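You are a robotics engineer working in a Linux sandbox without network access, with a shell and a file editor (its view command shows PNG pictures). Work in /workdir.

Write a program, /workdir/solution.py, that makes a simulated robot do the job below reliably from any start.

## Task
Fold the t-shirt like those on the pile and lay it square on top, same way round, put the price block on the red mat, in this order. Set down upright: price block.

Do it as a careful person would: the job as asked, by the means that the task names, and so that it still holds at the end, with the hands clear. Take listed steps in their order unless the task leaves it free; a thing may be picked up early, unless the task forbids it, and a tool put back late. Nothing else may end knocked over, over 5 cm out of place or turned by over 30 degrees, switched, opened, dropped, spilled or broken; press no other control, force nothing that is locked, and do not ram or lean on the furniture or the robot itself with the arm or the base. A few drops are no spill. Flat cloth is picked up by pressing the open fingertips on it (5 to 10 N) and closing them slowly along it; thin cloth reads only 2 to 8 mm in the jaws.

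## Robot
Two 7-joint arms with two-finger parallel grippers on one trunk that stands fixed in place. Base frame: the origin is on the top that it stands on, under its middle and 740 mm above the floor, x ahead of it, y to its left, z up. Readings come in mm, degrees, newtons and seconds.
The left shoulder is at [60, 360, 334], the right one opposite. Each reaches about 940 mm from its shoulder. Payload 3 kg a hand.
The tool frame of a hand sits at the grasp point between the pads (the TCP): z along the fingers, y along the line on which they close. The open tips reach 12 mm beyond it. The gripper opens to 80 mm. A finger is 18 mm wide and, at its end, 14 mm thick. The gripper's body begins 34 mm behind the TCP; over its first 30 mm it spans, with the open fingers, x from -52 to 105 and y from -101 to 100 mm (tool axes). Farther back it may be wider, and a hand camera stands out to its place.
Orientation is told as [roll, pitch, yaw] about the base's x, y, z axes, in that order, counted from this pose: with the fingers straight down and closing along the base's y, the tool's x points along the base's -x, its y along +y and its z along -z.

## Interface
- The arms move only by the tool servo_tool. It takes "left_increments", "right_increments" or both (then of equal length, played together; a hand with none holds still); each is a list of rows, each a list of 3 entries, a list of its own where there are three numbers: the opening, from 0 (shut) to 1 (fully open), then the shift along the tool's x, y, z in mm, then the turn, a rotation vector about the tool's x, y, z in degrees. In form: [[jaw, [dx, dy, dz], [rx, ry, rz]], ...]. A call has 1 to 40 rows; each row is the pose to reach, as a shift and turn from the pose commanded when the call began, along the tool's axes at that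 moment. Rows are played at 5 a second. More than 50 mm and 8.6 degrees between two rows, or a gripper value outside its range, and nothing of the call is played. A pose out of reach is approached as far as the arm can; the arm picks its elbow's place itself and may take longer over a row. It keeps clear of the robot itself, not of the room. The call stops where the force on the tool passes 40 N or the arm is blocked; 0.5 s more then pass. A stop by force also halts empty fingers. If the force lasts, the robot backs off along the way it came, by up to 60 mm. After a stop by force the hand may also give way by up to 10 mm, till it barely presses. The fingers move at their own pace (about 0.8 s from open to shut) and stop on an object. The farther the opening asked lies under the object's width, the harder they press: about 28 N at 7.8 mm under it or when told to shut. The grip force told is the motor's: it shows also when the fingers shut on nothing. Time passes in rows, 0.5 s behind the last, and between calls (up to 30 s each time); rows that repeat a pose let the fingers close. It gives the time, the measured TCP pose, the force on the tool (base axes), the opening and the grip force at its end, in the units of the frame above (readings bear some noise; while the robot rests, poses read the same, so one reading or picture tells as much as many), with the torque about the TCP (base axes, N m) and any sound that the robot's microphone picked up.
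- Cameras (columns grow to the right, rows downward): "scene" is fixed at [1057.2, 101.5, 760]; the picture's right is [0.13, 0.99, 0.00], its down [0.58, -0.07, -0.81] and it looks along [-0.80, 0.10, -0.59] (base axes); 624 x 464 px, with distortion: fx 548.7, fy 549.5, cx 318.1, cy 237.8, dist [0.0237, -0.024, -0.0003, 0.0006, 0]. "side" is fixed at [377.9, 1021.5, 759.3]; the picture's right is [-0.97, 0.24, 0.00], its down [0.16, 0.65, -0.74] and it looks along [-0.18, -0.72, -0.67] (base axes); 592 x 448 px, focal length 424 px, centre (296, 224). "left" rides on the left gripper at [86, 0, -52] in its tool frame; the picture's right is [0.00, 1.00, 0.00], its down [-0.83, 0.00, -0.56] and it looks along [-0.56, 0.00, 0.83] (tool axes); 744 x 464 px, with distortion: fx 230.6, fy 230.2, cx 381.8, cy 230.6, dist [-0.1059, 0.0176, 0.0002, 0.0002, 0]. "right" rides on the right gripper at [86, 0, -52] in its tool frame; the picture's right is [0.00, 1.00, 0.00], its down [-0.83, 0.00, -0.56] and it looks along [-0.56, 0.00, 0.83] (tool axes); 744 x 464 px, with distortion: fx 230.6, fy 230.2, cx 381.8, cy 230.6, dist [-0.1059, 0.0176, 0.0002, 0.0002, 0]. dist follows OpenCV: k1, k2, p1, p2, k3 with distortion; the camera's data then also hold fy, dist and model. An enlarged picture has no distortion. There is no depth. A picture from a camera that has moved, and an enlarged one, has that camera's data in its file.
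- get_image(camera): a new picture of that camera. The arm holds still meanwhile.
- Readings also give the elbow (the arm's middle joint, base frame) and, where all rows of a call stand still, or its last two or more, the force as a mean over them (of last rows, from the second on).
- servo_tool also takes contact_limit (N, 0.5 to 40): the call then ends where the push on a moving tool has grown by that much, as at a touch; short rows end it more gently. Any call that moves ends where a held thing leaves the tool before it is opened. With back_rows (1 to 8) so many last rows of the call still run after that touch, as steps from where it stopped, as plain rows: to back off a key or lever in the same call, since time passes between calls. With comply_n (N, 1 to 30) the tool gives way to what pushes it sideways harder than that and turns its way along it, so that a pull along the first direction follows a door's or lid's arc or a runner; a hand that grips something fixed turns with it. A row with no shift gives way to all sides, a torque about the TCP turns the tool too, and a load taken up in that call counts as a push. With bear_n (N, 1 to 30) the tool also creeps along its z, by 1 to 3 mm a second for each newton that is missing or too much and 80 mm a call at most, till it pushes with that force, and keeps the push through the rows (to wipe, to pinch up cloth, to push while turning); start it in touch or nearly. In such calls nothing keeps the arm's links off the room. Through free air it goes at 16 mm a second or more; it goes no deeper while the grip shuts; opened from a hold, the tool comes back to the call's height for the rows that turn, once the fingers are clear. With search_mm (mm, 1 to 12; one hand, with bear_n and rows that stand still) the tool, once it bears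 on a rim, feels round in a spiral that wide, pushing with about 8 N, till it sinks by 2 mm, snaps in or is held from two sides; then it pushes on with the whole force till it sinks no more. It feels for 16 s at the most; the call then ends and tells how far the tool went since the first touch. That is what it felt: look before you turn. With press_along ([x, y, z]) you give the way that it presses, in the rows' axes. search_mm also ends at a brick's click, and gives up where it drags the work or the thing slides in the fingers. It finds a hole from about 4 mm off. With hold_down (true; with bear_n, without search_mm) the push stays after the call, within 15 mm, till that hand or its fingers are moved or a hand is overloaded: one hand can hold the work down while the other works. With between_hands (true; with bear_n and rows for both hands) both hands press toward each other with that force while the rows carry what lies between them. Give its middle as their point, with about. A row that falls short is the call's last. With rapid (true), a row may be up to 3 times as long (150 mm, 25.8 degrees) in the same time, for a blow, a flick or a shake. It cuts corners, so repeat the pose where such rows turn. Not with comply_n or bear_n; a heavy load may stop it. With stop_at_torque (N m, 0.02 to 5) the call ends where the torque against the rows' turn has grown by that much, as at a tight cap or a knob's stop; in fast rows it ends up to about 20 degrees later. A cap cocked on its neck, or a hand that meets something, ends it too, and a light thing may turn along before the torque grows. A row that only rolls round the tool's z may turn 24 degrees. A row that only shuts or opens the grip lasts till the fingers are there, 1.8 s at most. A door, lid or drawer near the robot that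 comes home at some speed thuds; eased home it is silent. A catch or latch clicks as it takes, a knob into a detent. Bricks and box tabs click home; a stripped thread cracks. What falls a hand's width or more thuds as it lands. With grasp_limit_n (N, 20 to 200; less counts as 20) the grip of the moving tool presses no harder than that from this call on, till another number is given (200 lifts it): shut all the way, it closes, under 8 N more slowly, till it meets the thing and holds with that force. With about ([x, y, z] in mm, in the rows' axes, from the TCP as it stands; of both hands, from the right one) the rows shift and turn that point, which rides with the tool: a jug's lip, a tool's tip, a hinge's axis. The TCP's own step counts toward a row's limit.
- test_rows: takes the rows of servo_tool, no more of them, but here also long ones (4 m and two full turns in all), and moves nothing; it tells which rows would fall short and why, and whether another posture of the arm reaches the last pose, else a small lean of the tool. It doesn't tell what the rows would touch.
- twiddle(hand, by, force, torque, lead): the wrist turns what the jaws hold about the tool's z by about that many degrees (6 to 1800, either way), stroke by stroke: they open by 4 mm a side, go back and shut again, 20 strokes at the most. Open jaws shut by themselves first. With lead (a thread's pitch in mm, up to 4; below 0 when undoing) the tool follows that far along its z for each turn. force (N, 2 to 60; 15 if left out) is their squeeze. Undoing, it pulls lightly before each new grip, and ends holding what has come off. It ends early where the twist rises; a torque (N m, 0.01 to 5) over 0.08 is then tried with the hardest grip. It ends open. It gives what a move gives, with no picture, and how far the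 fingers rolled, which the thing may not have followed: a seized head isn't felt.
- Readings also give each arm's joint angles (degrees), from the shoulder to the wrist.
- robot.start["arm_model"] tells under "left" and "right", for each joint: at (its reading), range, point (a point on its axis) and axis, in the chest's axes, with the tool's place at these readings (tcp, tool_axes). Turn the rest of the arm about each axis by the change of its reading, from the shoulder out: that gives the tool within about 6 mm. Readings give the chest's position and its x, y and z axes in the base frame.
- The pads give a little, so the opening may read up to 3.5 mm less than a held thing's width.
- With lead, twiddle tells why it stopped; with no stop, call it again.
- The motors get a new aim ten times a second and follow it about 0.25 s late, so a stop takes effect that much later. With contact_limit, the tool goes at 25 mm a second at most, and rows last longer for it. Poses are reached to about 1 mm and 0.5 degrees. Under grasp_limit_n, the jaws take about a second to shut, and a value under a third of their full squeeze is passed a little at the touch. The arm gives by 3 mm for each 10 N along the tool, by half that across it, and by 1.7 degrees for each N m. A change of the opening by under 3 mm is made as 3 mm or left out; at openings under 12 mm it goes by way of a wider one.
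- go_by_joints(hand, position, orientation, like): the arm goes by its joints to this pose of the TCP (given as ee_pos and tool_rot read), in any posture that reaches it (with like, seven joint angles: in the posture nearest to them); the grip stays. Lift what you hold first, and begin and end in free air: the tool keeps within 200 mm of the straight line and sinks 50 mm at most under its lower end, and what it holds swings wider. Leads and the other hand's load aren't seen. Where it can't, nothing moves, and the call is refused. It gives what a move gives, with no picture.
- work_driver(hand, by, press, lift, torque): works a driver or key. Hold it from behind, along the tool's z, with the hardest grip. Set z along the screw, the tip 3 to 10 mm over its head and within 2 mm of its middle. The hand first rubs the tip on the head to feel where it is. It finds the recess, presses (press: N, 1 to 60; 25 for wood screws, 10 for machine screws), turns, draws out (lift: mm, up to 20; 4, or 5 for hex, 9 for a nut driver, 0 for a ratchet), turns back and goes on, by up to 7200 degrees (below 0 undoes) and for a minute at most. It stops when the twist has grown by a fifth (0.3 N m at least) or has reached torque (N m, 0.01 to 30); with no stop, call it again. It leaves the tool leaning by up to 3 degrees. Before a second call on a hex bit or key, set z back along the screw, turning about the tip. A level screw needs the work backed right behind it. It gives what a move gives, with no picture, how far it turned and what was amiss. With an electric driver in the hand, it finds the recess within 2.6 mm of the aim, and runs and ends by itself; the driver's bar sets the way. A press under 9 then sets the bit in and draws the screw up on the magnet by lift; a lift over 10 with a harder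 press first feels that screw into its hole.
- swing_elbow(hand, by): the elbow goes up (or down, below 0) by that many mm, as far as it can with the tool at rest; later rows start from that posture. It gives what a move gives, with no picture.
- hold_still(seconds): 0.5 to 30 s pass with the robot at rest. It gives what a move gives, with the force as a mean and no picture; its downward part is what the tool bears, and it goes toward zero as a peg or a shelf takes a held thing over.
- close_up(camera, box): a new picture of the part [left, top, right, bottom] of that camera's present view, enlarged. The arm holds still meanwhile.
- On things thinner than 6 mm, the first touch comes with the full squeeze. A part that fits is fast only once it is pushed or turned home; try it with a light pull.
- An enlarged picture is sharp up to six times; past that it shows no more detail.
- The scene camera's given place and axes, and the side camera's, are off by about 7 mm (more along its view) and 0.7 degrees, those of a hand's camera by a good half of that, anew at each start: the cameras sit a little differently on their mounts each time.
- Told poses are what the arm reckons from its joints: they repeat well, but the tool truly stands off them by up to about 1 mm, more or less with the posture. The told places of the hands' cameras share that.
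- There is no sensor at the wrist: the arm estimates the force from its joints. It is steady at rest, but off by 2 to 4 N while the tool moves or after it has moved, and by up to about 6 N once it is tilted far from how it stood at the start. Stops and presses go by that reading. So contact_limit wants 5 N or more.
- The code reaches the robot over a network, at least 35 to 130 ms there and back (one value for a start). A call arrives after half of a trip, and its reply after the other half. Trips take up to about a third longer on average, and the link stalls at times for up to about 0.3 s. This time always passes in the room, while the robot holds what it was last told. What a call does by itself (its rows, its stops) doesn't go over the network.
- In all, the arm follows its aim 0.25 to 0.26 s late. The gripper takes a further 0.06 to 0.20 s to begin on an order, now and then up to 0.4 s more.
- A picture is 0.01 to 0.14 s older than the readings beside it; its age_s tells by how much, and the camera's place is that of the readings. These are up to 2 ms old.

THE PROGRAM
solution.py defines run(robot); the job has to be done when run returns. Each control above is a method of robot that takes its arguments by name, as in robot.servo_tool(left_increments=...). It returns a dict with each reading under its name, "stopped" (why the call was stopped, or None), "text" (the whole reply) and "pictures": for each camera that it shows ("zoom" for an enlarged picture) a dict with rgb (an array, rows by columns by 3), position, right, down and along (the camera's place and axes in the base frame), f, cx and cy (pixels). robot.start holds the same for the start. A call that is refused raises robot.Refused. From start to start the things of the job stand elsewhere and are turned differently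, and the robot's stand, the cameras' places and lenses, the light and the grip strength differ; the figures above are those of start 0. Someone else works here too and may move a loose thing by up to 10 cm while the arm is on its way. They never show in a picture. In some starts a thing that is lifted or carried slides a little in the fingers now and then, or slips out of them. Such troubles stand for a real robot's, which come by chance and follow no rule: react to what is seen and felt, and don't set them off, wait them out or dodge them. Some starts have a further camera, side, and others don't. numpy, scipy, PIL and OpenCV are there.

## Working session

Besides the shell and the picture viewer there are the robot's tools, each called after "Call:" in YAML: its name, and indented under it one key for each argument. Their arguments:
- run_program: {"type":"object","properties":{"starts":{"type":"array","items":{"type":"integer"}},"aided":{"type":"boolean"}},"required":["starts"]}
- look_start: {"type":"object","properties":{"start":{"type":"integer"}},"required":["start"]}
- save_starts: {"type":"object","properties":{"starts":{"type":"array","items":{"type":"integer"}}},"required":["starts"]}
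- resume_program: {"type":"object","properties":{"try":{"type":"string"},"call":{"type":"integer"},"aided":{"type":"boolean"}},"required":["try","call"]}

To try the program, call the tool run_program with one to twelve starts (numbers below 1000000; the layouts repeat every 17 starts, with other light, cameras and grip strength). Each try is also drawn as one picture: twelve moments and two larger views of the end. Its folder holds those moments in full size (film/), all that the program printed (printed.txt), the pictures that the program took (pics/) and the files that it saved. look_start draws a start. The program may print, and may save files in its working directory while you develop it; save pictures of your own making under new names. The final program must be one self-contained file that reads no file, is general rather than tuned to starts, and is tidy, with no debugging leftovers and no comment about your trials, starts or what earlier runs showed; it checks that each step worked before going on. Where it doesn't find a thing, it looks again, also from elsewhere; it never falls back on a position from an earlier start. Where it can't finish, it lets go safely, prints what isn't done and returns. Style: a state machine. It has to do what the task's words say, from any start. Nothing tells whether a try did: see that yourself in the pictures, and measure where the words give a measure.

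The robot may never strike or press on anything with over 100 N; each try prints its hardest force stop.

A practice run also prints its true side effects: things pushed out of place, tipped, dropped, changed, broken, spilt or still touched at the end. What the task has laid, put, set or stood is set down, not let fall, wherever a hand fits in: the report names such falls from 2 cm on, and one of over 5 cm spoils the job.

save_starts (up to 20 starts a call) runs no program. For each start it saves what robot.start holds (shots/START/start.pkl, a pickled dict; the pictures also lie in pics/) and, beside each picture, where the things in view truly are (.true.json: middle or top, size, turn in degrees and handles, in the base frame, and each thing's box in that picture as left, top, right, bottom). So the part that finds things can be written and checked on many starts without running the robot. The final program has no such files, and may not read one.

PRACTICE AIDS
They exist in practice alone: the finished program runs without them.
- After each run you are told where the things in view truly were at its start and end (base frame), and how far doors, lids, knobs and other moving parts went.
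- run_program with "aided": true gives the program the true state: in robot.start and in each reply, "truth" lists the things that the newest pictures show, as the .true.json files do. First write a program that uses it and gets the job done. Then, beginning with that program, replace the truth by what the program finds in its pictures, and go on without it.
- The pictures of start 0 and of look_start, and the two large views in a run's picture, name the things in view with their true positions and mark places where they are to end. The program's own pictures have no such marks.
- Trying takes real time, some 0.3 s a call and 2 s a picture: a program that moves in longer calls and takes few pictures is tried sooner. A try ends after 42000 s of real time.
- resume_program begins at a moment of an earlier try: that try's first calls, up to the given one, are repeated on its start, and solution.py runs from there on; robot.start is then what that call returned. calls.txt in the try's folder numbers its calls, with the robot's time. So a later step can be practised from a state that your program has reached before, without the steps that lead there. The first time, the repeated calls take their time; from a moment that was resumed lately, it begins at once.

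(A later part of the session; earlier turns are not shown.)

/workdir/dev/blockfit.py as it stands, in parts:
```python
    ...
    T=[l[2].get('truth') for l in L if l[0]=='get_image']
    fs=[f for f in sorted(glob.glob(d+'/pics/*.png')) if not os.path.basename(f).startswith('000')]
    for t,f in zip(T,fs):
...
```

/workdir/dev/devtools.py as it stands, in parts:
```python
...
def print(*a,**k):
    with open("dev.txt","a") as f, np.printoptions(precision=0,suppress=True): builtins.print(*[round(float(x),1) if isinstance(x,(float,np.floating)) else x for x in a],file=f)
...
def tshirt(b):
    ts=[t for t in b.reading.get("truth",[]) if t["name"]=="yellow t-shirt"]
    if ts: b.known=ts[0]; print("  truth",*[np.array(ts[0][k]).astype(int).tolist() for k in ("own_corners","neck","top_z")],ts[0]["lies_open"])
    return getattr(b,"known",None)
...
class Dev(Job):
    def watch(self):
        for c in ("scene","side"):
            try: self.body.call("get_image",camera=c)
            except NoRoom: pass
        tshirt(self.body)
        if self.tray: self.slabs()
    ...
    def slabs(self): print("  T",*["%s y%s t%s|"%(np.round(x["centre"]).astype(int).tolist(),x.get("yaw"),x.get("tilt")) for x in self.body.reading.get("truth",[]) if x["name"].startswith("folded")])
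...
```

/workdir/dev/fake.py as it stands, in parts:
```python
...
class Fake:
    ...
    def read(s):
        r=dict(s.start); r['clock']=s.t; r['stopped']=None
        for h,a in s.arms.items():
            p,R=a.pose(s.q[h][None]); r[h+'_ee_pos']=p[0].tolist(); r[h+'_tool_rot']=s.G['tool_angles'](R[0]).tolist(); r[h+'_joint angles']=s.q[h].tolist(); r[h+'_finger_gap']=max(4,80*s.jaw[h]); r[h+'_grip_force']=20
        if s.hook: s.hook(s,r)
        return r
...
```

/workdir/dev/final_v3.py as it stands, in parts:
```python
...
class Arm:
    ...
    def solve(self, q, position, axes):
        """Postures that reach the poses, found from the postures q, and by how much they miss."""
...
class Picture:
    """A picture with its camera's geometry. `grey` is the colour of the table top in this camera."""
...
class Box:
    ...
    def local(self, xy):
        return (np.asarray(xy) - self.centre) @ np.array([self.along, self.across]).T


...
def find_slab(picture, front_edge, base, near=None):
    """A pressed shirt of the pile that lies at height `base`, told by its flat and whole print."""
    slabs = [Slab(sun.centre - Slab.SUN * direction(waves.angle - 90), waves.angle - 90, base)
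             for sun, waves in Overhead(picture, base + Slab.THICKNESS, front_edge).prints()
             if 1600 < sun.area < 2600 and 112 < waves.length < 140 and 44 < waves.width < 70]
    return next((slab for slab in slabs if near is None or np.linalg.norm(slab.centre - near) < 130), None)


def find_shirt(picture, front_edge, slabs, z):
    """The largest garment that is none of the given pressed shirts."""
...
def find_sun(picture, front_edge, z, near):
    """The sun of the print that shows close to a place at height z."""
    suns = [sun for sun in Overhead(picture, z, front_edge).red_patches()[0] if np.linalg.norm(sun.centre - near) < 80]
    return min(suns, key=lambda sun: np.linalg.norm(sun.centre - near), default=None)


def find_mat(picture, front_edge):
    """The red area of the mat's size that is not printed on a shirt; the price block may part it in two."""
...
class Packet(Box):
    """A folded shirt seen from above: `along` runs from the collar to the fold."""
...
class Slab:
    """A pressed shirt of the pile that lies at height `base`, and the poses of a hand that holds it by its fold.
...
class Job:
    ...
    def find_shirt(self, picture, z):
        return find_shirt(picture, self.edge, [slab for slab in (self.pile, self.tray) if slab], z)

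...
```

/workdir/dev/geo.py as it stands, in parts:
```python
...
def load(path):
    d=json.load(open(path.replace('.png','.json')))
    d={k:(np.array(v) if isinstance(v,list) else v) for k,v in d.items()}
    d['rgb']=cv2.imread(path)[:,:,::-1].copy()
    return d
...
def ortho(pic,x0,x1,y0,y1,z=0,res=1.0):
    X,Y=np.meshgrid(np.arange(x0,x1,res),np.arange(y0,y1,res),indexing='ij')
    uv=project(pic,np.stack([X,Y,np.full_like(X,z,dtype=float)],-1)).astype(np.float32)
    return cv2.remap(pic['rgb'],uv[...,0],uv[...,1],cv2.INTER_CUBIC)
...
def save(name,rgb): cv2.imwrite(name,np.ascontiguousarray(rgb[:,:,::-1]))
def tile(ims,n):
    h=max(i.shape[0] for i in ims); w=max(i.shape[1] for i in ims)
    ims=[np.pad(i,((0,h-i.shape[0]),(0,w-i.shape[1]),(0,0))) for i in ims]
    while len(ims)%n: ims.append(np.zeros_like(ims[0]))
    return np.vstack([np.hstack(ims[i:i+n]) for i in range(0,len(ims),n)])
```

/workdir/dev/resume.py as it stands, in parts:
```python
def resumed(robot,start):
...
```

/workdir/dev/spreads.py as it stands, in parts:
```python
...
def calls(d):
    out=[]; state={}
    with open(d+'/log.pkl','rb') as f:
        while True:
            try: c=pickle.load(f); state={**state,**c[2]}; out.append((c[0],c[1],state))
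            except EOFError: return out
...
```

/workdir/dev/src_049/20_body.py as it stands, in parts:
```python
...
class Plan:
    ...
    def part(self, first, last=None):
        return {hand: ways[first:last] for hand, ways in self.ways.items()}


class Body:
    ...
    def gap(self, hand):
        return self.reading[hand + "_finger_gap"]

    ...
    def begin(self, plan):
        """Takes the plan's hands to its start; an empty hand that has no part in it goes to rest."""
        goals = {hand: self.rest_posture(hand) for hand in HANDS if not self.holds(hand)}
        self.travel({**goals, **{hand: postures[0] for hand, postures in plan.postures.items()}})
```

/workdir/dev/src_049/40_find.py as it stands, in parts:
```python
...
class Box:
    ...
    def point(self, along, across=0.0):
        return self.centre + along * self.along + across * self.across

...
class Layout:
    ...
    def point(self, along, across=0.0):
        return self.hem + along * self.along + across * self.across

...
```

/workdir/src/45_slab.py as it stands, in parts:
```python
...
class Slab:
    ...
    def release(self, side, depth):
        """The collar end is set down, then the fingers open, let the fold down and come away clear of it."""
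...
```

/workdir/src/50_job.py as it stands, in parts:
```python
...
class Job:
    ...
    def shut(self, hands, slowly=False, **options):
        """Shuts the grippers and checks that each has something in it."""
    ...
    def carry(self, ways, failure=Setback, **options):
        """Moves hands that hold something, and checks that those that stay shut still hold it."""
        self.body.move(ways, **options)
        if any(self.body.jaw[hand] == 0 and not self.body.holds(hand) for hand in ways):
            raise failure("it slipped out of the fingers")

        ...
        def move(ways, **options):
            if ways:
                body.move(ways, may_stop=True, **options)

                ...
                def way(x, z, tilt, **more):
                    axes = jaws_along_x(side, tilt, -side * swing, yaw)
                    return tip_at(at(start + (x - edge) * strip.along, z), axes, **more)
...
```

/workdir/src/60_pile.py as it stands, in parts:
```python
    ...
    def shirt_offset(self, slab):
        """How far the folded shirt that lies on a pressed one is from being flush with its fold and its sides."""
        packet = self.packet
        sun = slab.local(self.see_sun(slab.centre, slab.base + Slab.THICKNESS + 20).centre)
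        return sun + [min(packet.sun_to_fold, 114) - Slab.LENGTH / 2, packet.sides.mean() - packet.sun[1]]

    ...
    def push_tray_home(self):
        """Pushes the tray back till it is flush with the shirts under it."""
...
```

```bash
cd /workdir; tail -50 runs/050_start170/calls.txt | cut -c1-220; ls runs/050_start170/pics | tail -20; ls runs/050_start170/film
```

```text
147 357.4 s servo_tool
148 360.1 s servo_tool
149 363.0 s go_by_joints
150 365.9 s go_by_joints
151 367.5 s servo_tool
152 367.5 s get_image
153 370.2 s go_by_joints
154 375.4 s servo_tool
155 376.9 s servo_tool
156 380.1 s servo_tool
157 385.8 s servo_tool
158 388.0 s servo_tool
159 393.9 s servo_tool
160 396.9 s go_by_joints
161 401.5 s servo_tool
162 403.3 s go_by_joints
163 403.4 s get_image
164 405.7 s go_by_joints
165 407.2 s servo_tool
166 409.3 s servo_tool
167 410.8 s servo_tool
168 413.4 s servo_tool
169 414.1 s servo_tool
170 417.5 s servo_tool
171 419.6 s go_by_joints
172 421.3 s servo_tool
173 421.4 s get_image
174 422.2 s go_by_joints
175 422.2 s get_image
176 424.5 s go_by_joints
177 424.5 s get_image
178 427.0 s go_by_joints
179 427.1 s get_image
180 428.5 s go_by_joints
181 428.6 s get_image
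182 432.0 s go_by_joints
183 432.0 s get_image
184 433.2 s servo_tool
185 435.4 s servo_tool
186 437.0 s servo_tool
187 447.5 s servo_tool
188 449.0 s servo_tool
189 451.7 s servo_tool
190 453.8 s go_by_joints
191 455.1 s servo_tool
192 455.2 s get_image
193 456.1 s go_by_joints
194 456.2 s get_image
195 457.8 s go_by_joints
196 457.9 s get_image
199_left.json
199_left.png
210_left.json
210_left.png
212_left.json
212_left.png
214_left.json
214_left.png
216_left.json
216_left.png
218_left.json
218_left.png
221_left.json
221_left.png
231_left.json
231_left.png
233_left.json
233_left.png
235_left.json
235_left.png
00_0s.png
01_27s.png
02_46s.png
03_76s.png
04_105s.png
05_131s.png
06_171s.png
07_202s.png
08_259s.png
09_328s.png
10_386s.png
11_458s.png
```

View /workdir/runs/050_start170/film.png

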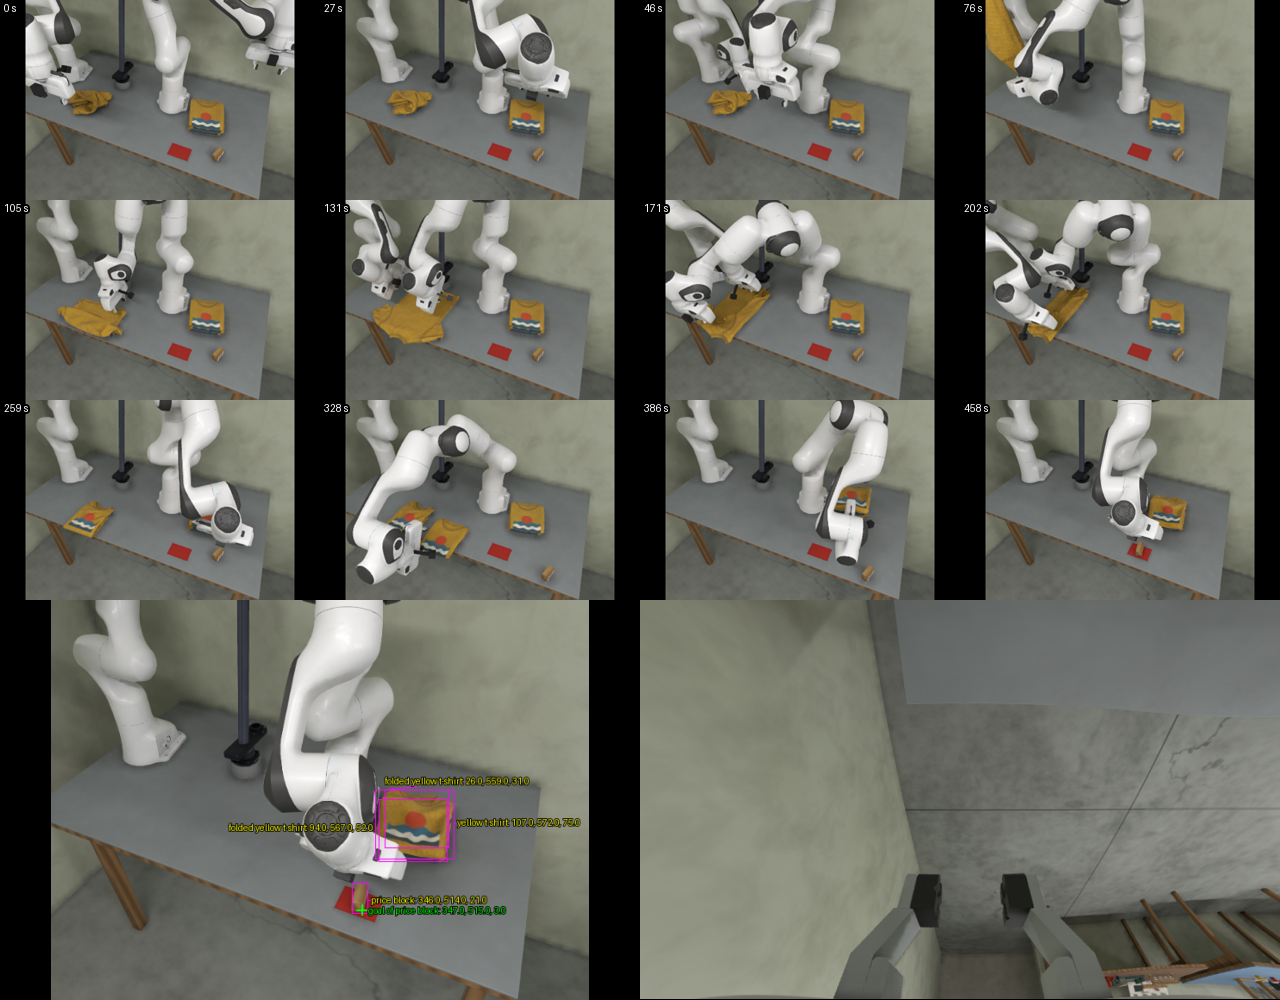

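View /workdir/runs/050_start168/film.png

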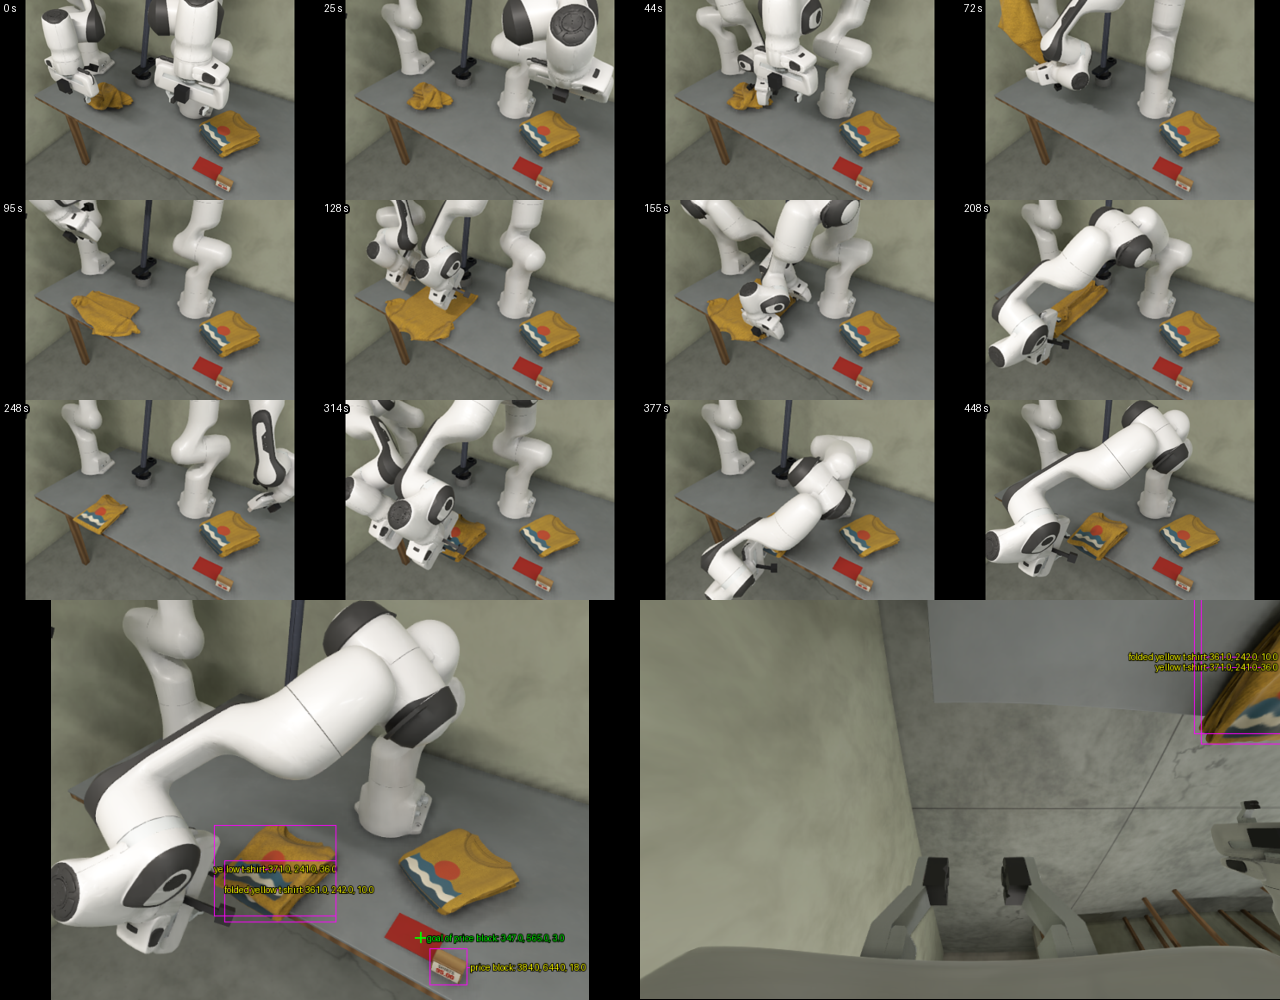

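```bash
cd /workdir; cat dev/resume.py dev/e29.py /tmp/par.py dev/known2.py; cat dev/known044.py | cut -c1-300; ls runs/050_start170/pics/*png | tail -24 | tr '\n' ' '; grep -c get_image runs/050_start170/calls.txt; sed -n 110,147p runs/050_start170/calls.txt | tr '\n' ';'
```

```text
def resumed(robot,start):
    k=KNOWN[start]; job=Dev(Logged(robot)); job.edge=job.body.room.front_edge=k['edge']
    job.grey={c:np.array(v) for c,v in k['grey'].items()}; job.misalignment['left']=np.array(k['mis'])
    job.pile=job.home=Slab(k['pile'][:2],k['pile'][2],42); job.tray=Slab(k['tray'][:2],k['tray'][2],0)
    job.mat=Box(np.array(k['mat'])+np.array([[-35,-50],[35,50]]),90)
    p=job.packet=Packet.__new__(Packet)
    for n,v in k['packet'].items(): setattr(p,n,np.array(v) if isinstance(v,list) else v)
    p.along=direction(p.angle); p.across=leftward(p.along); job.undone=[STACK,PLACE]
    return job
def scoop(self,side,depth):
    def way(reach,z,slope,**more):
        axes=jaws_along_x(side,90-slope,0,self.angle); upward=axes[:,1]*np.sign(axes[2,1])
        return tip_at(at(self.point(self.LENGTH/2-reach),self.base+z)-15*upward,axes,**more)
    return [way(-36,100,45,jaw=30/80),way(-32,0,45),way(-7,-2,30,step=10),way(-7,9,30,step=6),way(0,22,28,step=5),way(14,24,14,step=5),way(depth,24,3,step=6),self.way(side,4,4,self.THICKNESS,depth,step=6)]
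Slab.clamp=scoop
def release(self,side,depth):
    return [self.way(side,16,16,self.THICKNESS,depth,0,25,step=12),self.way(side,16,16,self.THICKNESS,depth,step=8),
        Way(jaw=0.35),Way(jaw=0.5,rows=2),self.way(side,6,30,40,20,step=6),self.way(side,0,42,42,11,0,-2,step=5),Way(),
        self.way(side,0,42,42,11,45,0,step=10),self.way(side,0,42,42,11,60,110)]
if SMALL: Slab.release=release
def ferry(job,source,target,height,depth):
    options=[]
    for side in (1,-1):
        ways=source.clamp(side,depth); n=len(ways)
        for slab,out,step in ((source,False,12),(source,True,22),(target,True,22),(target,False,22)):
            over=Slab([max(slab.centre[0],295),slab.centre[1]],slab.angle/2,0) if out else slab
            ways.append(over.way(side,0,SLOPE,Slab.THICKNESS,depth,0,height-over.base,step=step))
        options.append(ways+target.release(side,depth))
    plan=job.body.plan({"left":options},{"left":[0,0]}); job.body.begin(plan)
    def at_(name): print("AT",name); job.watch()
    job.body.move(plan.part(0,3)); at_("touch"); job.body.move(plan.part(3,5)); at_("risen"); job.body.move(plan.part(5,n)); at_("in")
    job.shut(["left"]); at_("shut")
    job.carry(plan.part(n,n+1)); at_("lifted")
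    job.carry(plan.part(n+1,n+4)); at_("over")
    job.carry(plan.part(n+4,n+6)); at_("down")
    job.body.move(plan.part(n+6,n+11)); at_("laid")
    job.body.move(plan.part(n+11)); at_("free")
def run(robot):
    job=resumed(robot,START); print("BEGIN")
    try:
        ferry(job,Slab(job.tray.point(-8),job.tray.angle,0),Slab(job.pile.point(32),job.pile.angle,42),160,31)
        job.push_tray_home(); job.shirt_offset(job.pile)
    except Exception:
        import traceback; print(traceback.format_exc()); job.watch()
START=118; SMALL=1; SLOPE=0
"""known2.py RUN START...: what a dev try knew when the tray was loaded"""
import sys,glob,os,re
from geo import *
G={}; exec(open('/workdir/dev/final_v1.py').read(),G); g=type('g',(),G)
out={}
nums=lambda s:[float(x) for x in re.findall(r'-?\d+\.?\d*',s)]
for st in sys.argv[2:]:
    d='/workdir/runs/%s_start%s'%(sys.argv[1],st); txt=open(d+'/dev.txt').read()
    key=lambda f:int(os.path.basename(f).split('_')[0])
    fs=sorted((f for f in glob.glob(d+'/pics/*_left.png') if '/000_' not in f),key=key)
    fr=sorted((f for f in glob.glob(d+'/pics/*_right.png') if '/000_' not in f),key=key)
    grey=g.Picture(load(fs[0])).grey
    two=[g.Picture(load(f),grey) for f in fs[:8] if abs(load(f)['right'][0])>0.9][:2]
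    a,b=(g.find_mat(p,500) for p in two); mis=np.linalg.solve((two[0].frame[:2,:2]-two[1].frame[:2,:2]).T,a.centre-b.centre)
    mat=(a.centre+b.centre)/2; edge=432 if mat[0]<370 else 482
    slab=lambda s:nums(re.findall(r'\nslab .*',txt.split('STATE '+s)[-1])[0])
    p=nums(re.findall(r'\npacket .*',txt)[-1]); r=lambda v:np.round(v,1).tolist()
    out[int(st)]=dict(grey=dict(left=r(grey),right=r(g.Picture(load(fr[0])).grey)),mis=r(mis),mat=r(mat),edge=edge,pile=slab('clear_front'),tray=slab('load_tray'),
        packet=dict(centre=p[:2],angle=p[2],length=p[3],width=p[4],sides=p[5:7],sun=p[8:10],sun_to_fold=p[10]))
    print('#',st,re.findall(r'STATE (?:load|return)_tray call \d+',txt)[:2])
print('KNOWN =',out)
# 114 ['STATE load_tray call 122', 'STATE return_tray call 135']
# 115 ['STATE load_tray call 122', 'STATE return_tray call 135']
# 117 ['STATE load_tray call 122', 'STATE return_tray call 135']
# 118 ['STATE load_tray call 131', 'STATE return_tray call 144']
# 120 ['STATE load_tray call 123', 'STATE return_tray call 136']
KNOWN = {114: {'grey': {'left': [145.89999389648438, 139.8000030517578, 137.0], 'right': [120.0, 113.69999694824219, 106.30000305175781]}, 'mis': [-1.3, -4.1], 'mat': [396.5, 513.3], 'edge': 482, 'pile': [146.0, 577.0, -20.8], 'tray': [424.0, 261.0, -0.1], 'packet': {'centre': [396.0, 26.0], 'angle'
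runs/050_start170/pics/128_left.png runs/050_start170/pics/130_left.png runs/050_start170/pics/133_left.png runs/050_start170/pics/135_left.png runs/050_start170/pics/137_left.png runs/050_start170/pics/147_left.png runs/050_start170/pics/149_left.png runs/050_start170/pics/151_left.png runs/050_start170/pics/154_left.png runs/050_start170/pics/160_left.png runs/050_start170/pics/161_left.png runs/050_start170/pics/172_left.png runs/050_start170/pics/174_left.png runs/050_start170/pics/187_left.png runs/050_start170/pics/199_left.png runs/050_start170/pics/210_left.png runs/050_start170/pics/212_left.png runs/050_start170/pics/214_left.png runs/050_start170/pics/216_left.png runs/050_start170/pics/218_left.png runs/050_start170/pics/221_left.png runs/050_start170/pics/231_left.png runs/050_start170/pics/233_left.png runs/050_start170/pics/235_left.png 42
110 269.5 s servo_tool;111 271.0 s servo_tool;112 276.3 s servo_tool;113 277.9 s servo_tool;114 280.6 s servo_tool;115 283.0 s go_by_joints;116 284.4 s servo_tool;117 284.4 s get_image;118 286.7 s go_by_joints;119 286.7 s get_image;120 288.2 s go_by_joints;121 288.3 s get_image;122 290.8 s go_by_joints;123 290.9 s get_image;124 293.4 s go_by_joints;125 295.4 s servo_tool;126 299.9 s servo_tool;127 302.0 s go_by_joints;128 304.5 s servo_tool;129 304.6 s get_image;130 304.7 s get_image;131 307.3 s go_by_joints;132 311.0 s servo_tool;133 312.8 s servo_tool;134 314.3 s servo_tool;135 319.9 s servo_tool;136 322.9 s servo_tool;137 327.8 s servo_tool;138 331.4 s go_by_joints;139 331.4 s get_image;140 333.3 s go_by_joints;141 333.4 s get_image;142 339.8 s go_by_joints;143 342.8 s go_by_joints;144 345.1 s servo_tool;145 347.0 s servo_tool;146 352.2 s servo_tool;147 357.4 s servo_tool;
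```

```bash
cd /workdir; cat src/20_body.py
```

```text
# ---------------------------------------------------------------------------- motion

class Way:
    """A waypoint of one hand. What is left out stays as it was; `step` is the travel per row."""

    def __init__(self, position=None, axes=None, jaw=None, step=45.0, rows=1):
        self.position = None if position is None else np.array(position, float)
        self.axes, self.jaw, self.step, self.rows = axes, jaw, step, rows


def tip_at(point, axes, **more):
    """The waypoint that brings the fingertips to a point."""
    return Way(point - FINGERTIP * axes[:, 2], axes, **more)


def filled(ways, start):
    """The waypoints that follow `start`, with nothing left out."""
    full, position, axes, jaw = [], start.position, start.axes, start.jaw
    for way in ways:
        position = position if way.position is None else way.position
        axes = axes if way.axes is None else way.axes
        jaw = jaw if way.jaw is None else way.jaw
        full.append(Way(position, axes, jaw, way.step, way.rows))
    return full


def rows_needed(a, b, step=None, spin=7.5):
    angle = np.degrees(Rotation.from_matrix(a.axes.T @ b.axes).magnitude())
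    return int(np.ceil(max(np.linalg.norm(b.position - a.position) / (step or b.step), angle / spin, 1)))


def sampled(ways, counts):
    """Positions, axes and openings of the rows that lead through the waypoints, from the first on."""
    positions, axes, jaws = [], [], []
    for a, b, count in zip(ways, ways[1:], counts):
        share = np.arange(1, count + 1)[:, None] / count
        twist = Rotation.from_matrix(a.axes.T @ b.axes).as_rotvec()
        positions.append(a.position + share * (b.position - a.position))
        axes.append(a.axes @ Rotation.from_rotvec(share * twist).as_matrix())
        jaws += [b.jaw] * count
    return np.concatenate(positions), np.concatenate(axes), jaws


Ranking = collections.namedtuple("Ranking", "option postures clearance cost")


class Plan:
    """For each hand that takes part: the option chosen, its waypoints and the postures along them."""

    def __init__(self, option, ways, postures, clearance):
        self.option, self.ways, self.postures, self.clearance = option, ways, postures, clearance

    def part(self, first, last=None):
        return {hand: ways[first:last] for hand, ways in self.ways.items()}


class Body:
    """The robot's two arms: readings, planned moves and pictures."""

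    AMPLE, TIGHTEST = 35.0, -14.0  # clearances; the spheres stand out beyond the arms, so a little overlap is safe

    def __init__(self, robot):
        self.robot = robot
        self.reading = dict(robot.start)
        chest = np.array(self.reading["chest position"], float)
        self.arms = {h: Arm(robot.start["arm_model"][h], chest, self.reading["chest axes"]) for h in HANDS}
        self.room = Room(self.arms)
        self.jaw = {h: 1.0 if self.gap(h) > 20 else 0.0 for h in HANDS}
        self.aim = {h: None for h in HANDS}

    def position(self, hand):
        return np.array(self.reading[hand + "_ee_pos"], float)

    def axes(self, hand):
        roll, pitch, yaw = self.reading[hand + "_tool_rot"]
        return tool(yaw, pitch, roll)

    def posture(self, hand):
        return np.array(self.reading[hand + "_joint angles"], float)

    def gap(self, hand):
        return self.reading[hand + "_finger_gap"]

    def grip(self, hand):
        return self.reading[hand + "_grip_force"]

    def here(self, hand):
        """The pose last commanded; after a stop, the measured one."""
        position, axes = self.aim[hand] or (self.position(hand), self.axes(hand))
        return Way(position, axes, self.jaw[hand])

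    def call(self, control, **arguments):
        try:
            reply = getattr(self.robot, control)(**arguments)
        except self.robot.Refused as refusal:
            raise NoRoom("the robot refused a call: %s" % refusal) from None
        self.reading.update(reply)
        return reply

    def holds(self, hand):
        """Whether the fingers were told to shut and have something between them."""
        return self.jaw[hand] == 0 and 0.6 < self.gap(hand) < 65

    def move(self, ways, may_stop=False, **options):
        """Plays the hands' waypoints in step with each other. Tells whether they were played to the end."""
        length = max(len(w) for w in ways.values())
        full = {}
        for hand, given in ways.items():
            now = self.here(hand)
            full[hand] = [now] + filled(list(given) + [Way()] * (length - len(given)), now)
        counts = [max(max(rows_needed(w[k], w[k + 1]), w[k + 1].rows) for w in full.values()) for k in range(length)]
        paths = {hand: sampled(w, counts) for hand, w in full.items()}
        for first in range(0, sum(counts), 40):
            rows, part = {}, slice(first, first + 40)
            for hand, (positions, axes, jaws) in paths.items():
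                now = self.here(hand)
                shifts = (positions[part] - now.position) @ now.axes
                turns = Rotation.from_matrix(now.axes.T @ axes[part]).as_rotvec(degrees=True)
                rows[hand + "_increments"] = [[float(j), s.tolist(), t.tolist()]
                                              for j, s, t in zip(jaws[part], shifts, turns)]
            stopped = self.call("servo_tool", **rows, **options)["stopped"]
            for hand, (positions, axes, jaws) in paths.items():
                self.aim[hand], self.jaw[hand] = (positions[part][-1], axes[part][-1]), jaws[part][-1]
            if "bear_n" not in options and max(np.linalg.norm(self.aim[h][0] - self.position(h)) for h in paths) > 15:
                stopped = stopped or "a hand fell short of its pose"
            if stopped or "bear_n" in options:
                self.aim.update(dict.fromkeys(paths))
            if stopped and not may_stop:
                raise Setback(stopped)
            if stopped:
                return False
        return True

    def spin_by(self, hand, angle, rows):
        """Turns a tool that points down about the vertical, in longer rows than other turns may take."""
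        now = self.here(hand)
        sense = now.axes[2, 2]
        shares = list(np.arange(1, rows + 1) / rows) + [1.0] * 4
        increments = [[float(now.jaw), [0, 0, 0], [0, 0, float(np.sign(sense) * angle * share)]] for share in shares]
        self.aim[hand] = None
        stopped = self.call("servo_tool", **{hand + "_increments": increments})["stopped"]
        if stopped:
            raise Setback(stopped)

    def plan(self, options, costs=None, placed=()):
        """Picks, for each hand, the list of waypoints and the posture that keep clearest.

        Hands in `placed` go on from where they are; the others begin at their first waypoint in any posture.
        A hand that takes no part is reckoned to be at rest, unless it holds something or the others are placed.
        """
        full = {}
        for hand, lists in options.items():
            now = self.here(hand)
            full[hand] = [filled(([now] if hand in placed else ways[:1]) + list(ways), now) for ways in lists]
        every = [ways for lists in full.values() for ways in lists]
        counts = [max(rows_needed(w[k], w[k + 1], 40.0, 15.0) for w in every) for k in range(len(every[0]) - 1)]
        ranked = {}
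        for hand in HANDS:
            if hand in full:
                ranked[hand] = self._rank(hand, full[hand], counts, (costs or {}).get(hand), hand in placed)
            else:
                still = self.posture(hand) if placed or self.holds(hand) else self.rest_posture(hand)
                postures = np.tile(still, (1, sum(counts), 1))
                ranked[hand] = Ranking([None], postures, np.array([self.AMPLE]), np.zeros(1))
        pairs = [self._partner(ranked, "left", k, 60) for k in range(len(ranked["left"].cost[:60]))]
        _, clearance, picks = max(pairs, key=lambda pair: pair[0])
        for hand in HANDS * 2:
            _, clearance, picks = self._partner(ranked, hand, picks[hand], 400)
        if clearance < self.TIGHTEST:
            raise NoRoom("the arms have no room for the move")
        option = {hand: ranked[hand].option[picks[hand]] for hand in options}
        return Plan(option, {hand: options[hand][option[hand]] for hand in options},
                    {hand: ranked[hand].postures[picks[hand]] for hand in options}, clearance)

    def _rank(self, hand, lists, counts, costs, placed):
        """One arm's paths through each list of waypoints, from each posture that it may begin in; the best first."""
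        arm = self.arms[hand]
        paths = [sampled(ways, counts) for ways in lists]
        seeds = self.posture(hand)[None] if placed else arm.seeds(lists[0][0].position)
        index = np.repeat(np.arange(len(lists)), len(seeds))
        positions, axes = np.array([p[0] for p in paths])[index], np.array([p[1] for p in paths])[index]
        q = np.tile(seeds, (len(lists), 1))
        if not placed:
            q, _ = arm.solve(q, positions[:, 0], axes[:, 0])
        postures, miss = arm.follow(q, positions, axes)
        clear = self.room.clearance(hand, postures.reshape(-1, 7)).reshape(len(index), -1).min(1)
        jerk = np.abs(np.diff(postures, axis=1)).max((1, 2), initial=0.0)
        clear = np.minimum(clear, self.AMPLE) - np.where(miss > 3, 50 + miss, 0) - 2 * np.maximum(jerk - 18, 0)
        cost = 0.02 * np.abs(postures[:, 0] - self.posture(hand)).max(1)
        if costs is not None:
            cost = cost + np.array(costs, float)[index]
        order = np.argsort(cost - clear)
        return Ranking(index[order], postures[order], clear[order], cost[order])

    def _partner(self, ranked, hand, pick, count):
        """Of the other hand's first `count` paths, the best one to go with a path of this hand."""
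        mine, theirs = ranked[hand], ranked[OTHER[hand]]
        paths = theirs.postures[:count]
        both = {hand: np.tile(mine.postures[pick], (len(paths), 1)), OTHER[hand]: paths.reshape(-1, 7)}
        apart = self.room.between(both).reshape(len(paths), -1).min(1)
        clear = np.minimum(apart, np.minimum(theirs.clearance[:count], mine.clearance[pick]))
        score = clear - theirs.cost[:count] - mine.cost[pick]
        best = np.argmax(score)
        return score[best], clear[best], {hand: pick, OTHER[hand]: best}

    def _sweep(self, hand, a, b, other, floor, apart):
        """By how much the way by the joints between two postures is tighter than it has to be."""
        q = np.linspace(a, b, 16)
        clear = np.minimum(self.room.clearance(hand, q), 2 * (self.arms[hand].pose(q)[0][:, 2] - floor) + self.AMPLE)
        return min(clear.min() - np.clip(min(clear[0], clear[-1]), 0, 20),
                   self.room.between({hand: q, OTHER[hand]: other[None]}).min() - apart)

    def _route(self, hand, now, goal, other, apart):
        """The postures that lead from one to another with the most room, and the margin that they leave."""
        arm = self.arms[hand]
        if np.abs(goal - now).max() < 1.5:
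            return 0.0, []
        ends = arm.pose(np.array([now, goal]))[0]
        floor = min(ends[:, 2].min(), 130)
        best = (self._sweep(hand, now, goal, other, floor, apart), [goal])
        if best[0] > -6:
            return best
        lifted = [arm.solve(q[None].copy(), at(p + 60 * unit(at(p[:2] - arm.base, 0)), max(p[2] + 100, 280)),
                            arm.pose(q[None])[1])[0][0] for q, p in zip((now, goal), ends)]
        rest = self.rest_posture(hand)
        for stops in ([lifted[0]], [lifted[1]], lifted, [rest], [lifted[0], rest, lifted[1]]):
            chain = [now] + stops + [goal]
            margin = min(self._sweep(hand, a, b, other, floor, apart) for a, b in zip(chain, chain[1:]))
            if margin > best[0]:
                best = (margin, stops + [goal])
            if margin > -6:
                break
        return best

    def rest_posture(self, hand):
        """The arm straight ahead of its own base, the hand high and clear of the middle."""
        arm = self.arms[hand]
        position = at(arm.base + [400, 0], 360)
        return arm.solve(arm.seeds(position)[:1], position, tool(0))[0][0]

    def _legs(self, goals, roundabout):
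        """Moves of one arm at a time that lead to the goals, in an order that leaves the arms room."""
        now = {h: self.posture(h) for h in HANDS}
        apart = min(25, *(self.room.between({h: q.get(h, now[h])[None] for h in HANDS})[0] for q in (now, goals)))
        orders = [[(a, goals.get(a)), (b, goals.get(b))] for a, b in (HANDS, HANDS[::-1])]
        orders += [[(b, self.rest_posture(b))] + order for order, b in zip(orders, HANDS[::-1])]
        orders += [[(a, self.rest_posture(a))] + order for order, a in zip(orders[2:], HANDS)]
        best = None
        for order in orders[4 if roundabout else 0:]:
            postures, margin, legs = dict(now), 0.0, []
            for hand, goal in order:
                if goal is not None and (hand in goals or not self.holds(hand)):
                    room, stops = self._route(hand, postures[hand], goal, postures[OTHER[hand]], apart)
                    postures[hand], margin, legs = goal, min(margin, room), legs + [(hand, q) for q in stops]
            if best is None or margin > best[0]:
                best = (margin, legs)
            if margin > -6:
                break
        return best[1]

    def travel(self, goals, roundabout=False):
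        """Takes arms by their joints to postures; where the robot finds no way, by way of rest."""
        for hand, q in self._legs(goals, roundabout):
            position, axes = (value[0] for value in self.arms[hand].pose(q[None]))
            self.aim[hand] = None
            try:
                stopped = self.call("go_by_joints", hand=hand, position=position.tolist(),
                                    orientation=tool_angles(axes).tolist(), like=q.tolist())["stopped"]
            except NoRoom:
                if not roundabout:
                    return self.travel(goals, True)
                stopped = not self.move({hand: [Way(position, axes)]}, may_stop=True)
            if stopped:
                raise Setback("the %s arm was stopped on its way" % hand)

    def rest(self, *hands):
        self.travel({hand: self.rest_posture(hand) for hand in hands})

    def begin(self, plan):
        """Takes the plan's hands to its start; an empty hand that has no part in it goes to rest."""
        goals = {hand: self.rest_posture(hand) for hand in HANDS if not self.holds(hand)}
        self.travel({**goals, **{hand: postures[0] for hand, postures in plan.postures.items()}})
```

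```bash
cd /workdir/dev; cat > /tmp/v.py <<'E'
import sys; sys.path.insert(0,'/workdir/dev')
from geo import *
import glob
ims=[]
for f,z in (('170/pics/160',62),('170/pics/161',62),('170/pics/199',80),('170/pics/210',80)):
    p=load('/workdir/runs/050_start%s_left.png'%f); ims.append(ortho(p,-110,250,390,750,z,0.9))
def lastdesk(st):
    fs=sorted(glob.glob('/workdir/runs/050_start%d/pics/*_left.png'%st))
    return [f for f in fs if abs(load(f)['position'][1]-245)<45 and load(f)['position'][2]>400 and load(f)['position'][0]>340]
for st in (168,173,170,164):
    fs=lastdesk(st); print(st,[f[-12:] for f in fs]); p=load(fs[-1]); x,y=p['position'][:2]
    ims.append(ortho(p,200,560,y-180,y+180,35,0.9))
save('/tmp/s.png',tile(ims,4))
E
python3 /tmp/v.py
```

```text
168 ['154_left.png', '167_left.png']
173 ['174_left.png', '187_left.png']
170 ['174_left.png', '187_left.png']
164 ['154_left.png', '167_left.png']
```

View /tmp/s.png

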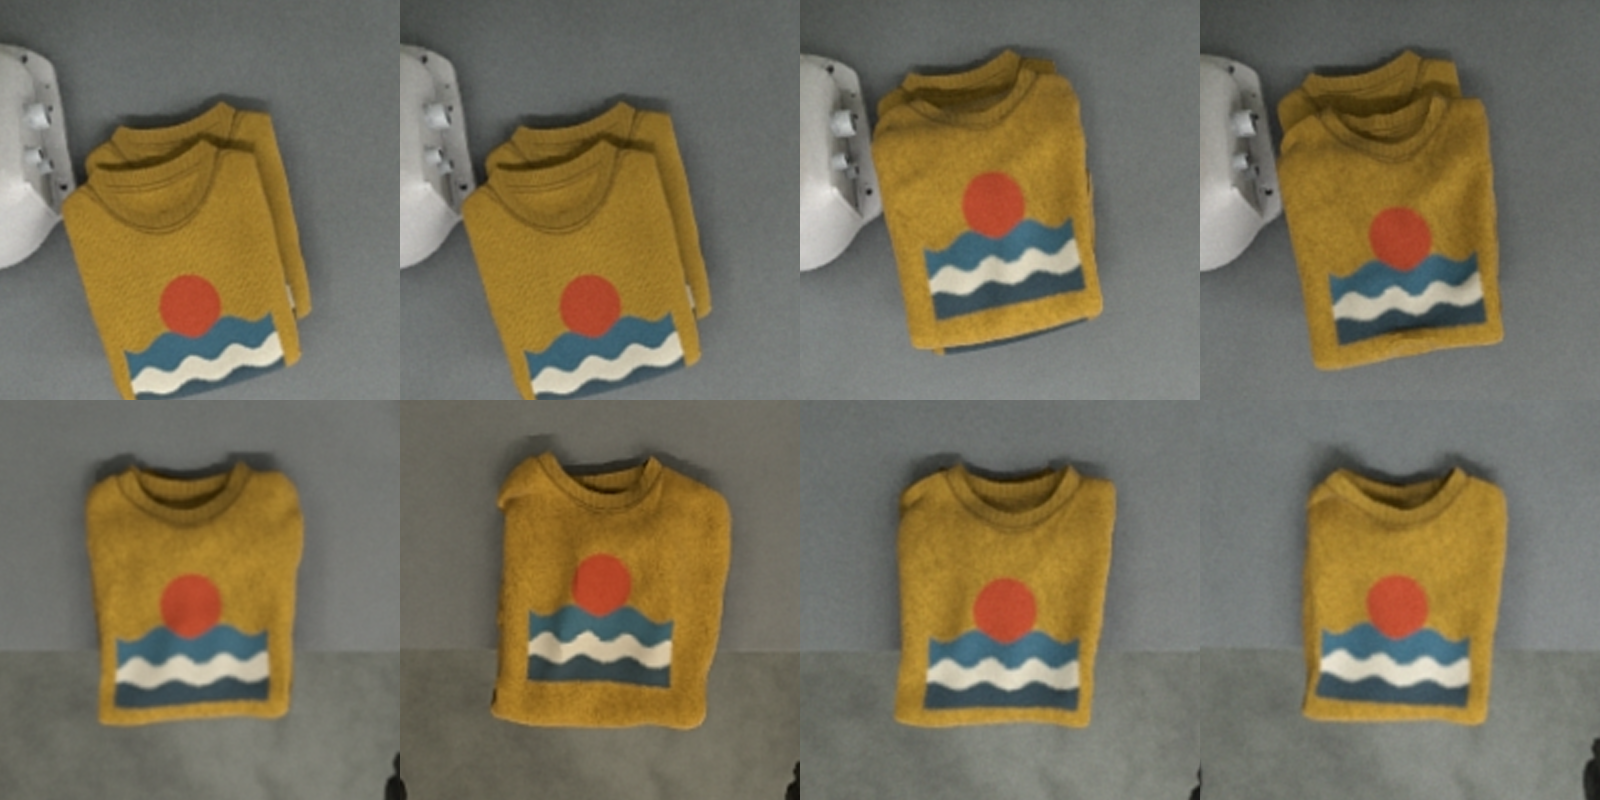

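```bash
cd /workdir/dev; cat > known3.py <<'E'
"""known3.py RUN START...: what a final try knew when the tray was loaded (from its pictures)"""
import sys,glob,os,re
from geo import *
G={}; exec(open('/workdir/dev/final_v3.py').read(),G); g=type('g',(),G)
out={}
for st in sys.argv[2:]:
    d='/workdir/runs/%s_start%s'%(sys.argv[1],st)
    key=lambda f:int(os.path.basename(f).split('_')[0])
    allp=sorted((f for f in glob.glob(d+'/pics/*.png') if '/000_' not in f),key=key)
    idx=[int(l.split()[0]) for l in open(d+'/calls.txt') if 'get_image' in l]
    assert len(idx)==len(allp)
    fs=[f for f in allp if 'left' in f]; fr=[f for f in allp if 'right' in f]
    grey=g.Picture(load(fs[0])).grey
    two=[g.Picture(load(f),grey) for f in fs[:8] if abs(load(f)['right'][0])>0.9][:2]
    a,b=(g.find_mat(p,500) for p in two); mis=np.linalg.solve((two[0].frame[:2,:2]-two[1].frame[:2,:2]).T,a.centre-b.centre)
    mat=(a.centre+b.centre)/2; edge=432 if mat[0]<370 else 482
    def pic(f):
        p=g.Picture(load(f),grey); p.position-=mis@p.frame[:2]; return p
    P=[load(f)['position'] for f in fs]
    desk=[i for i,p in enumerate(P) if abs(p[1]-245)<60 and p[2]>400 and p[0]>340]
    it,isun=desk[-2:]
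    tray=g.find_slab(pic(fs[it]),edge,0,P[it][:2]-[50,0])
    ipk=max(i for i in range(it) if abs(P[i][1])<120 and P[i][2]>400 and P[i][0]>250)
    ip0=max(i for i in range(ipk) if abs(P[i][1])<120 and P[i][2]>400 and P[i][0]>250)
    cands=[]
    for i in range(ip0+1,ipk):
        if P[i][2]>400 and P[i][0]<330 and P[i][1]>400:
            s=g.find_slab(pic(fs[i]),edge,42)
            if s: cands.append(np.r_[s.centre,s.angle].round(1).tolist())
    pile=[c for c in cands if np.hypot(c[0]-cands[0][0],c[1]-cands[0][1])<8]
    pile=pile[max(len(pile)-2,0)]
    sl=g.Slab(pile[:2],pile[2],42)
    pk=g.Packet(g.find_shirt(pic(fs[ipk]),edge,[sl,tray],12.0)); r=lambda v:np.round(np.array(v,float),1).tolist()
    out[int(st)]=dict(grey=dict(left=r(grey),right=r(g.Picture(load(fr[0])).grey)),mis=r(mis),mat=r(mat),edge=edge,pile=pile,tray=r([*tray.centre,tray.angle]),
        packet={k:r(getattr(pk,k)) for k in('centre','angle','length','width','sides','sun','sun_to_fold')})
    call=idx[allp.index(fs[isun])]; out[int(st)]['call']=call
    out[int(st)]['clock']=float([l for l in open(d+'/calls.txt') if int(l.split()[0])==call][0].split()[1])
    sun=g.find_sun(pic(fs[isun]),edge,41,tray.centre)
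    print('#',st,'call',call,cands,'tray',r([*tray.centre,tray.angle]),'offset',r(tray.local(sun.centre)+[pk.sun_to_fold-108,pk.sides.mean()-pk.sun[1]]),'F',r(pk.sun_to_fold),'len',r(pk.length))
print('KNOWN =',out)
E
python3 known3.py 050 163 164 165 166 167 168 169 170 171 172 173 174 > known050.py; grep '^#' known050.py | cut -c1-260
```

```text
# 163 call 151 [[107.4, 609.9, 12.9], [107.7, 609.2, 13.1], [107.3, 609.7, 12.8], [155.2, 601.4, 14.6], [155.2, 601.4, 14.6]] tray [424.2, 239.5, 0.0] offset [8.5, -1.3] F 104.4 len 202.0
# 164 call 135 [[169.3, 563.0, 0.1], [171.3, 565.0, 0.2], [169.2, 561.9, 1.9], [210.4, 544.6, 3.9], [210.4, 544.9, 3.6]] tray [377.4, 242.3, 0.1] offset [0.0, -0.4] F 95.4 len 207.0
# 165 call 297 [[146.7, 577.5, -20.4], [146.8, 577.6, -20.8], [183.5, 552.7, -21.3], [183.4, 552.6, -21.2]] tray [425.8, 236.3, -0.2] offset [3.6, 5.4] F 102.5 len 224.2
# 166 call 135 [[212.9, 555.0, -27.4], [212.3, 554.3, -27.3], [245.9, 526.3, -27.2], [246.0, 526.4, -27.5]] tray [425.1, 236.1, -0.2] offset [6.8, -1.4] F 100.9 len 212.1
# 167 call 135 [[151.3, 590.3, -14.5], [152.6, 592.8, -15.0], [151.1, 590.3, -15.0], [190.0, 570.1, -15.2], [189.9, 569.8, -14.8]] tray [375.8, 240.2, -0.0] offset [8.8, -1.5] F 88.1 len 215.0
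# 168 call 135 [[146.0, 571.9, -28.6], [146.3, 572.6, -28.6], [145.8, 571.8, -28.7], [183.2, 549.1, -29.0], [183.2, 549.2, -29.2]] tray [375.0, 238.4, 1.7] offset [6.5, -2.0] F 101.2 len 227.7
# 169 call 138 [[180.9, 536.5, -10.6], [180.4, 536.5, -10.8], [216.5, 509.2, -8.7], [216.5, 509.0, -8.4]] tray [429.7, 246.3, 1.8] offset [9.8, 1.6] F 103.8 len 229.8
# 170 call 152 [[92.5, 568.1, 12.4], [93.1, 566.0, 16.3], [92.4, 567.9, 12.5], [93.8, 567.2, 12.6], [136.7, 558.2, 15.0], [136.7, 558.2, 15.0]] tray [375.8, 231.9, -0.1] offset [8.6, 1.9] F 101.2 len 231.0
# 171 call 135 [[193.3, 557.9, 4.0], [194.7, 558.4, 6.3], [193.4, 557.4, 4.3], [235.3, 540.1, 9.1], [235.3, 550.1, -8.9]] tray [376.0, 233.8, 17.4] offset [9.2, -0.3] F 100.9 len 206.0
# 172 call 135 [[67.0, 595.2, 2.4], [71.5, 595.5, 2.1], [67.5, 594.9, 2.0], [112.3, 597.4, 3.7], [112.4, 597.2, 3.9]] tray [370.2, 234.9, -0.0] offset [9.1, 2.5] F 103.9 len 232.0
# 173 call 152 [[169.0, 653.5, 19.2], [171.3, 655.5, 19.9], [169.1, 652.9, 19.9], [168.9, 653.4, 19.0], [212.7, 656.4, 19.0], [212.6, 656.5, 18.7]] tray [373.9, 265.7, 0.2] offset [11.4, 5.3] F 125.2 len 239.8
# 174 call 152 [[109.7, 559.8, -18.3], [113.3, 562.4, -18.5], [109.9, 559.9, -18.2], [144.6, 529.8, -17.8], [144.6, 529.7, -17.7]] tray [375.8, 237.7, -0.1] offset [5.9, -1.1] F 96.4 len 220.6
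```

```bash
cd /workdir/dev; cat > e31.py <<'E'
def ferry(job,source,target,height,depth,take,release,shots=True):
    options=[]
    for side in (1,-1):
        ways=take(source,side,depth); n=len(ways)
        for slab,out,step in ((source,False,12),(source,True,22),(target,True,22),(target,False,22)):
            over=Slab([max(slab.centre[0],295),slab.centre[1]],slab.angle/2,0) if out else slab
            ways.append(over.way(side,0,4,Slab.THICKNESS,depth,0,height-over.base,step=step))
        options.append(ways+release(target,side,depth))
    plan=job.body.plan({"left":options},{"left":[0,0]}); job.body.begin(plan)
    def at_(name):
        print("AT",name); job.body.call("get_image",camera="left"); tshirt(job.body); job.slabs()
    job.body.move(plan.part(0,2))
    for k in range(2,n): job.body.move(plan.part(k,k+1)); at_("scoop%d"%k)
    job.shut(["left"]); at_("shut")
    if job.body.gap("left")>16.5 and not ANYWAY: return False
    job.carry(plan.part(n,n+1)); job.carry(plan.part(n+1,n+4)); at_("over")
    job.carry(plan.part(n+4,n+6)); at_("down")
    job.body.move(plan.part(n+6,n+9)); at_("open")
    for k in range(n+9,len(plan.ways["left"])): job.body.move(plan.part(k,k+1)); at_("rel%d"%(k-n))
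    return True
def run(robot):
    start=min(KNOWN,key=lambda s:abs(KNOWN[s]['clock']-robot.start['clock'])+1000*(s not in STARTS))
    job=resumed(robot,start); print("BEGIN",start)
    try:
        if ferry(job,Slab(job.tray.point(-8),job.tray.angle,0),Slab(job.pile.point(32),job.pile.angle,42),160,DEPTH,TAKE,RELEASE):
            job.watch(); job.push_tray_home(); job.shirt_offset(job.pile)
    except Exception:
        import traceback; print(traceback.format_exc()); job.watch()
E
echo "STARTS=(168,170,173); DEPTH=31; TAKE=Slab.scoop; RELEASE=Slab.release; ANYWAY=0" > /tmp/par.py; cd ..; cat mk.sh; ./mk.sh dev/known050.py dev/resume.py /tmp/par.py dev/e31.py; python3 - <<'E'
exec(open('/workdir/dev/known050.py').read())
for s in (168,170,173): print(s,KNOWN[s]['call'],KNOWN[s]['clock'],KNOWN[s]['pile'])
E
```

```text
#!/bin/sh
# usage: mk.sh dev/file.py  -> builds solution.py from the library and an experiment
cd /workdir; cat src/[0-8]*.py dev/devtools.py "$@" > solution.py; python3 -m py_compile solution.py; rm -rf __pycache__
168 135 321.2 [146.3, 572.6, -28.6]
170 152 367.5 [92.4, 567.9, 12.5]
173 152 363.0 [169.1, 652.9, 19.9]
```

Call:
resume_program:
  try: "050_start168"
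  call: 135
  aided: true

```text
start 168: the program ran to its end; ended at 339 s after 16 calls; force stops 0; side effects: shop tees was pushed out of place; shop tees is still touched; shop tee is still touched; picture: runs/051_start168/film.png
truly, at the start (base frame, mm): yellow t-shirt middle [237.0, -55.0, 26.0], its own corners (two of the hem, then the upper outer ends) [[223.0, -42.0, 1.0], [231.0, -108.0, 1.0], [237.0, -150.0, 5.0], [206.0, 38.0, 1.0]], the middle of its top edge [191.0, -161.0, 1.0], 24% lying open; price block middle [384.0, 644.0, 18.0], turned -89.0 degrees; red mat top [347.0, 565.0, 3.0], turned 90.0 degrees; folded yellow t-shirt middle [145.0, 572.0, 52.0], turned 61.0 degrees
truly, at the end (base frame, mm): yellow t-shirt middle [368.0, 240.0, 44.0], its own corners (two of the hem, then the upper outer ends) [[305.0, 213.0, 34.0], [310.0, 301.0, 52.0], [317.0, 309.0, 51.0], [341.0, 207.0, 40.0]], the middle of its top edge [264.0, 232.0, 24.0], 26% lying open; price block middle [384.0, 644.0, 18.0], turned -89.0 degrees; red mat top [347.0, 565.0, 3.0], turned 90.0 degrees; folded yellow t-shirt middle [359.0, 243.0, 18.0], turned 88.0 degrees
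```

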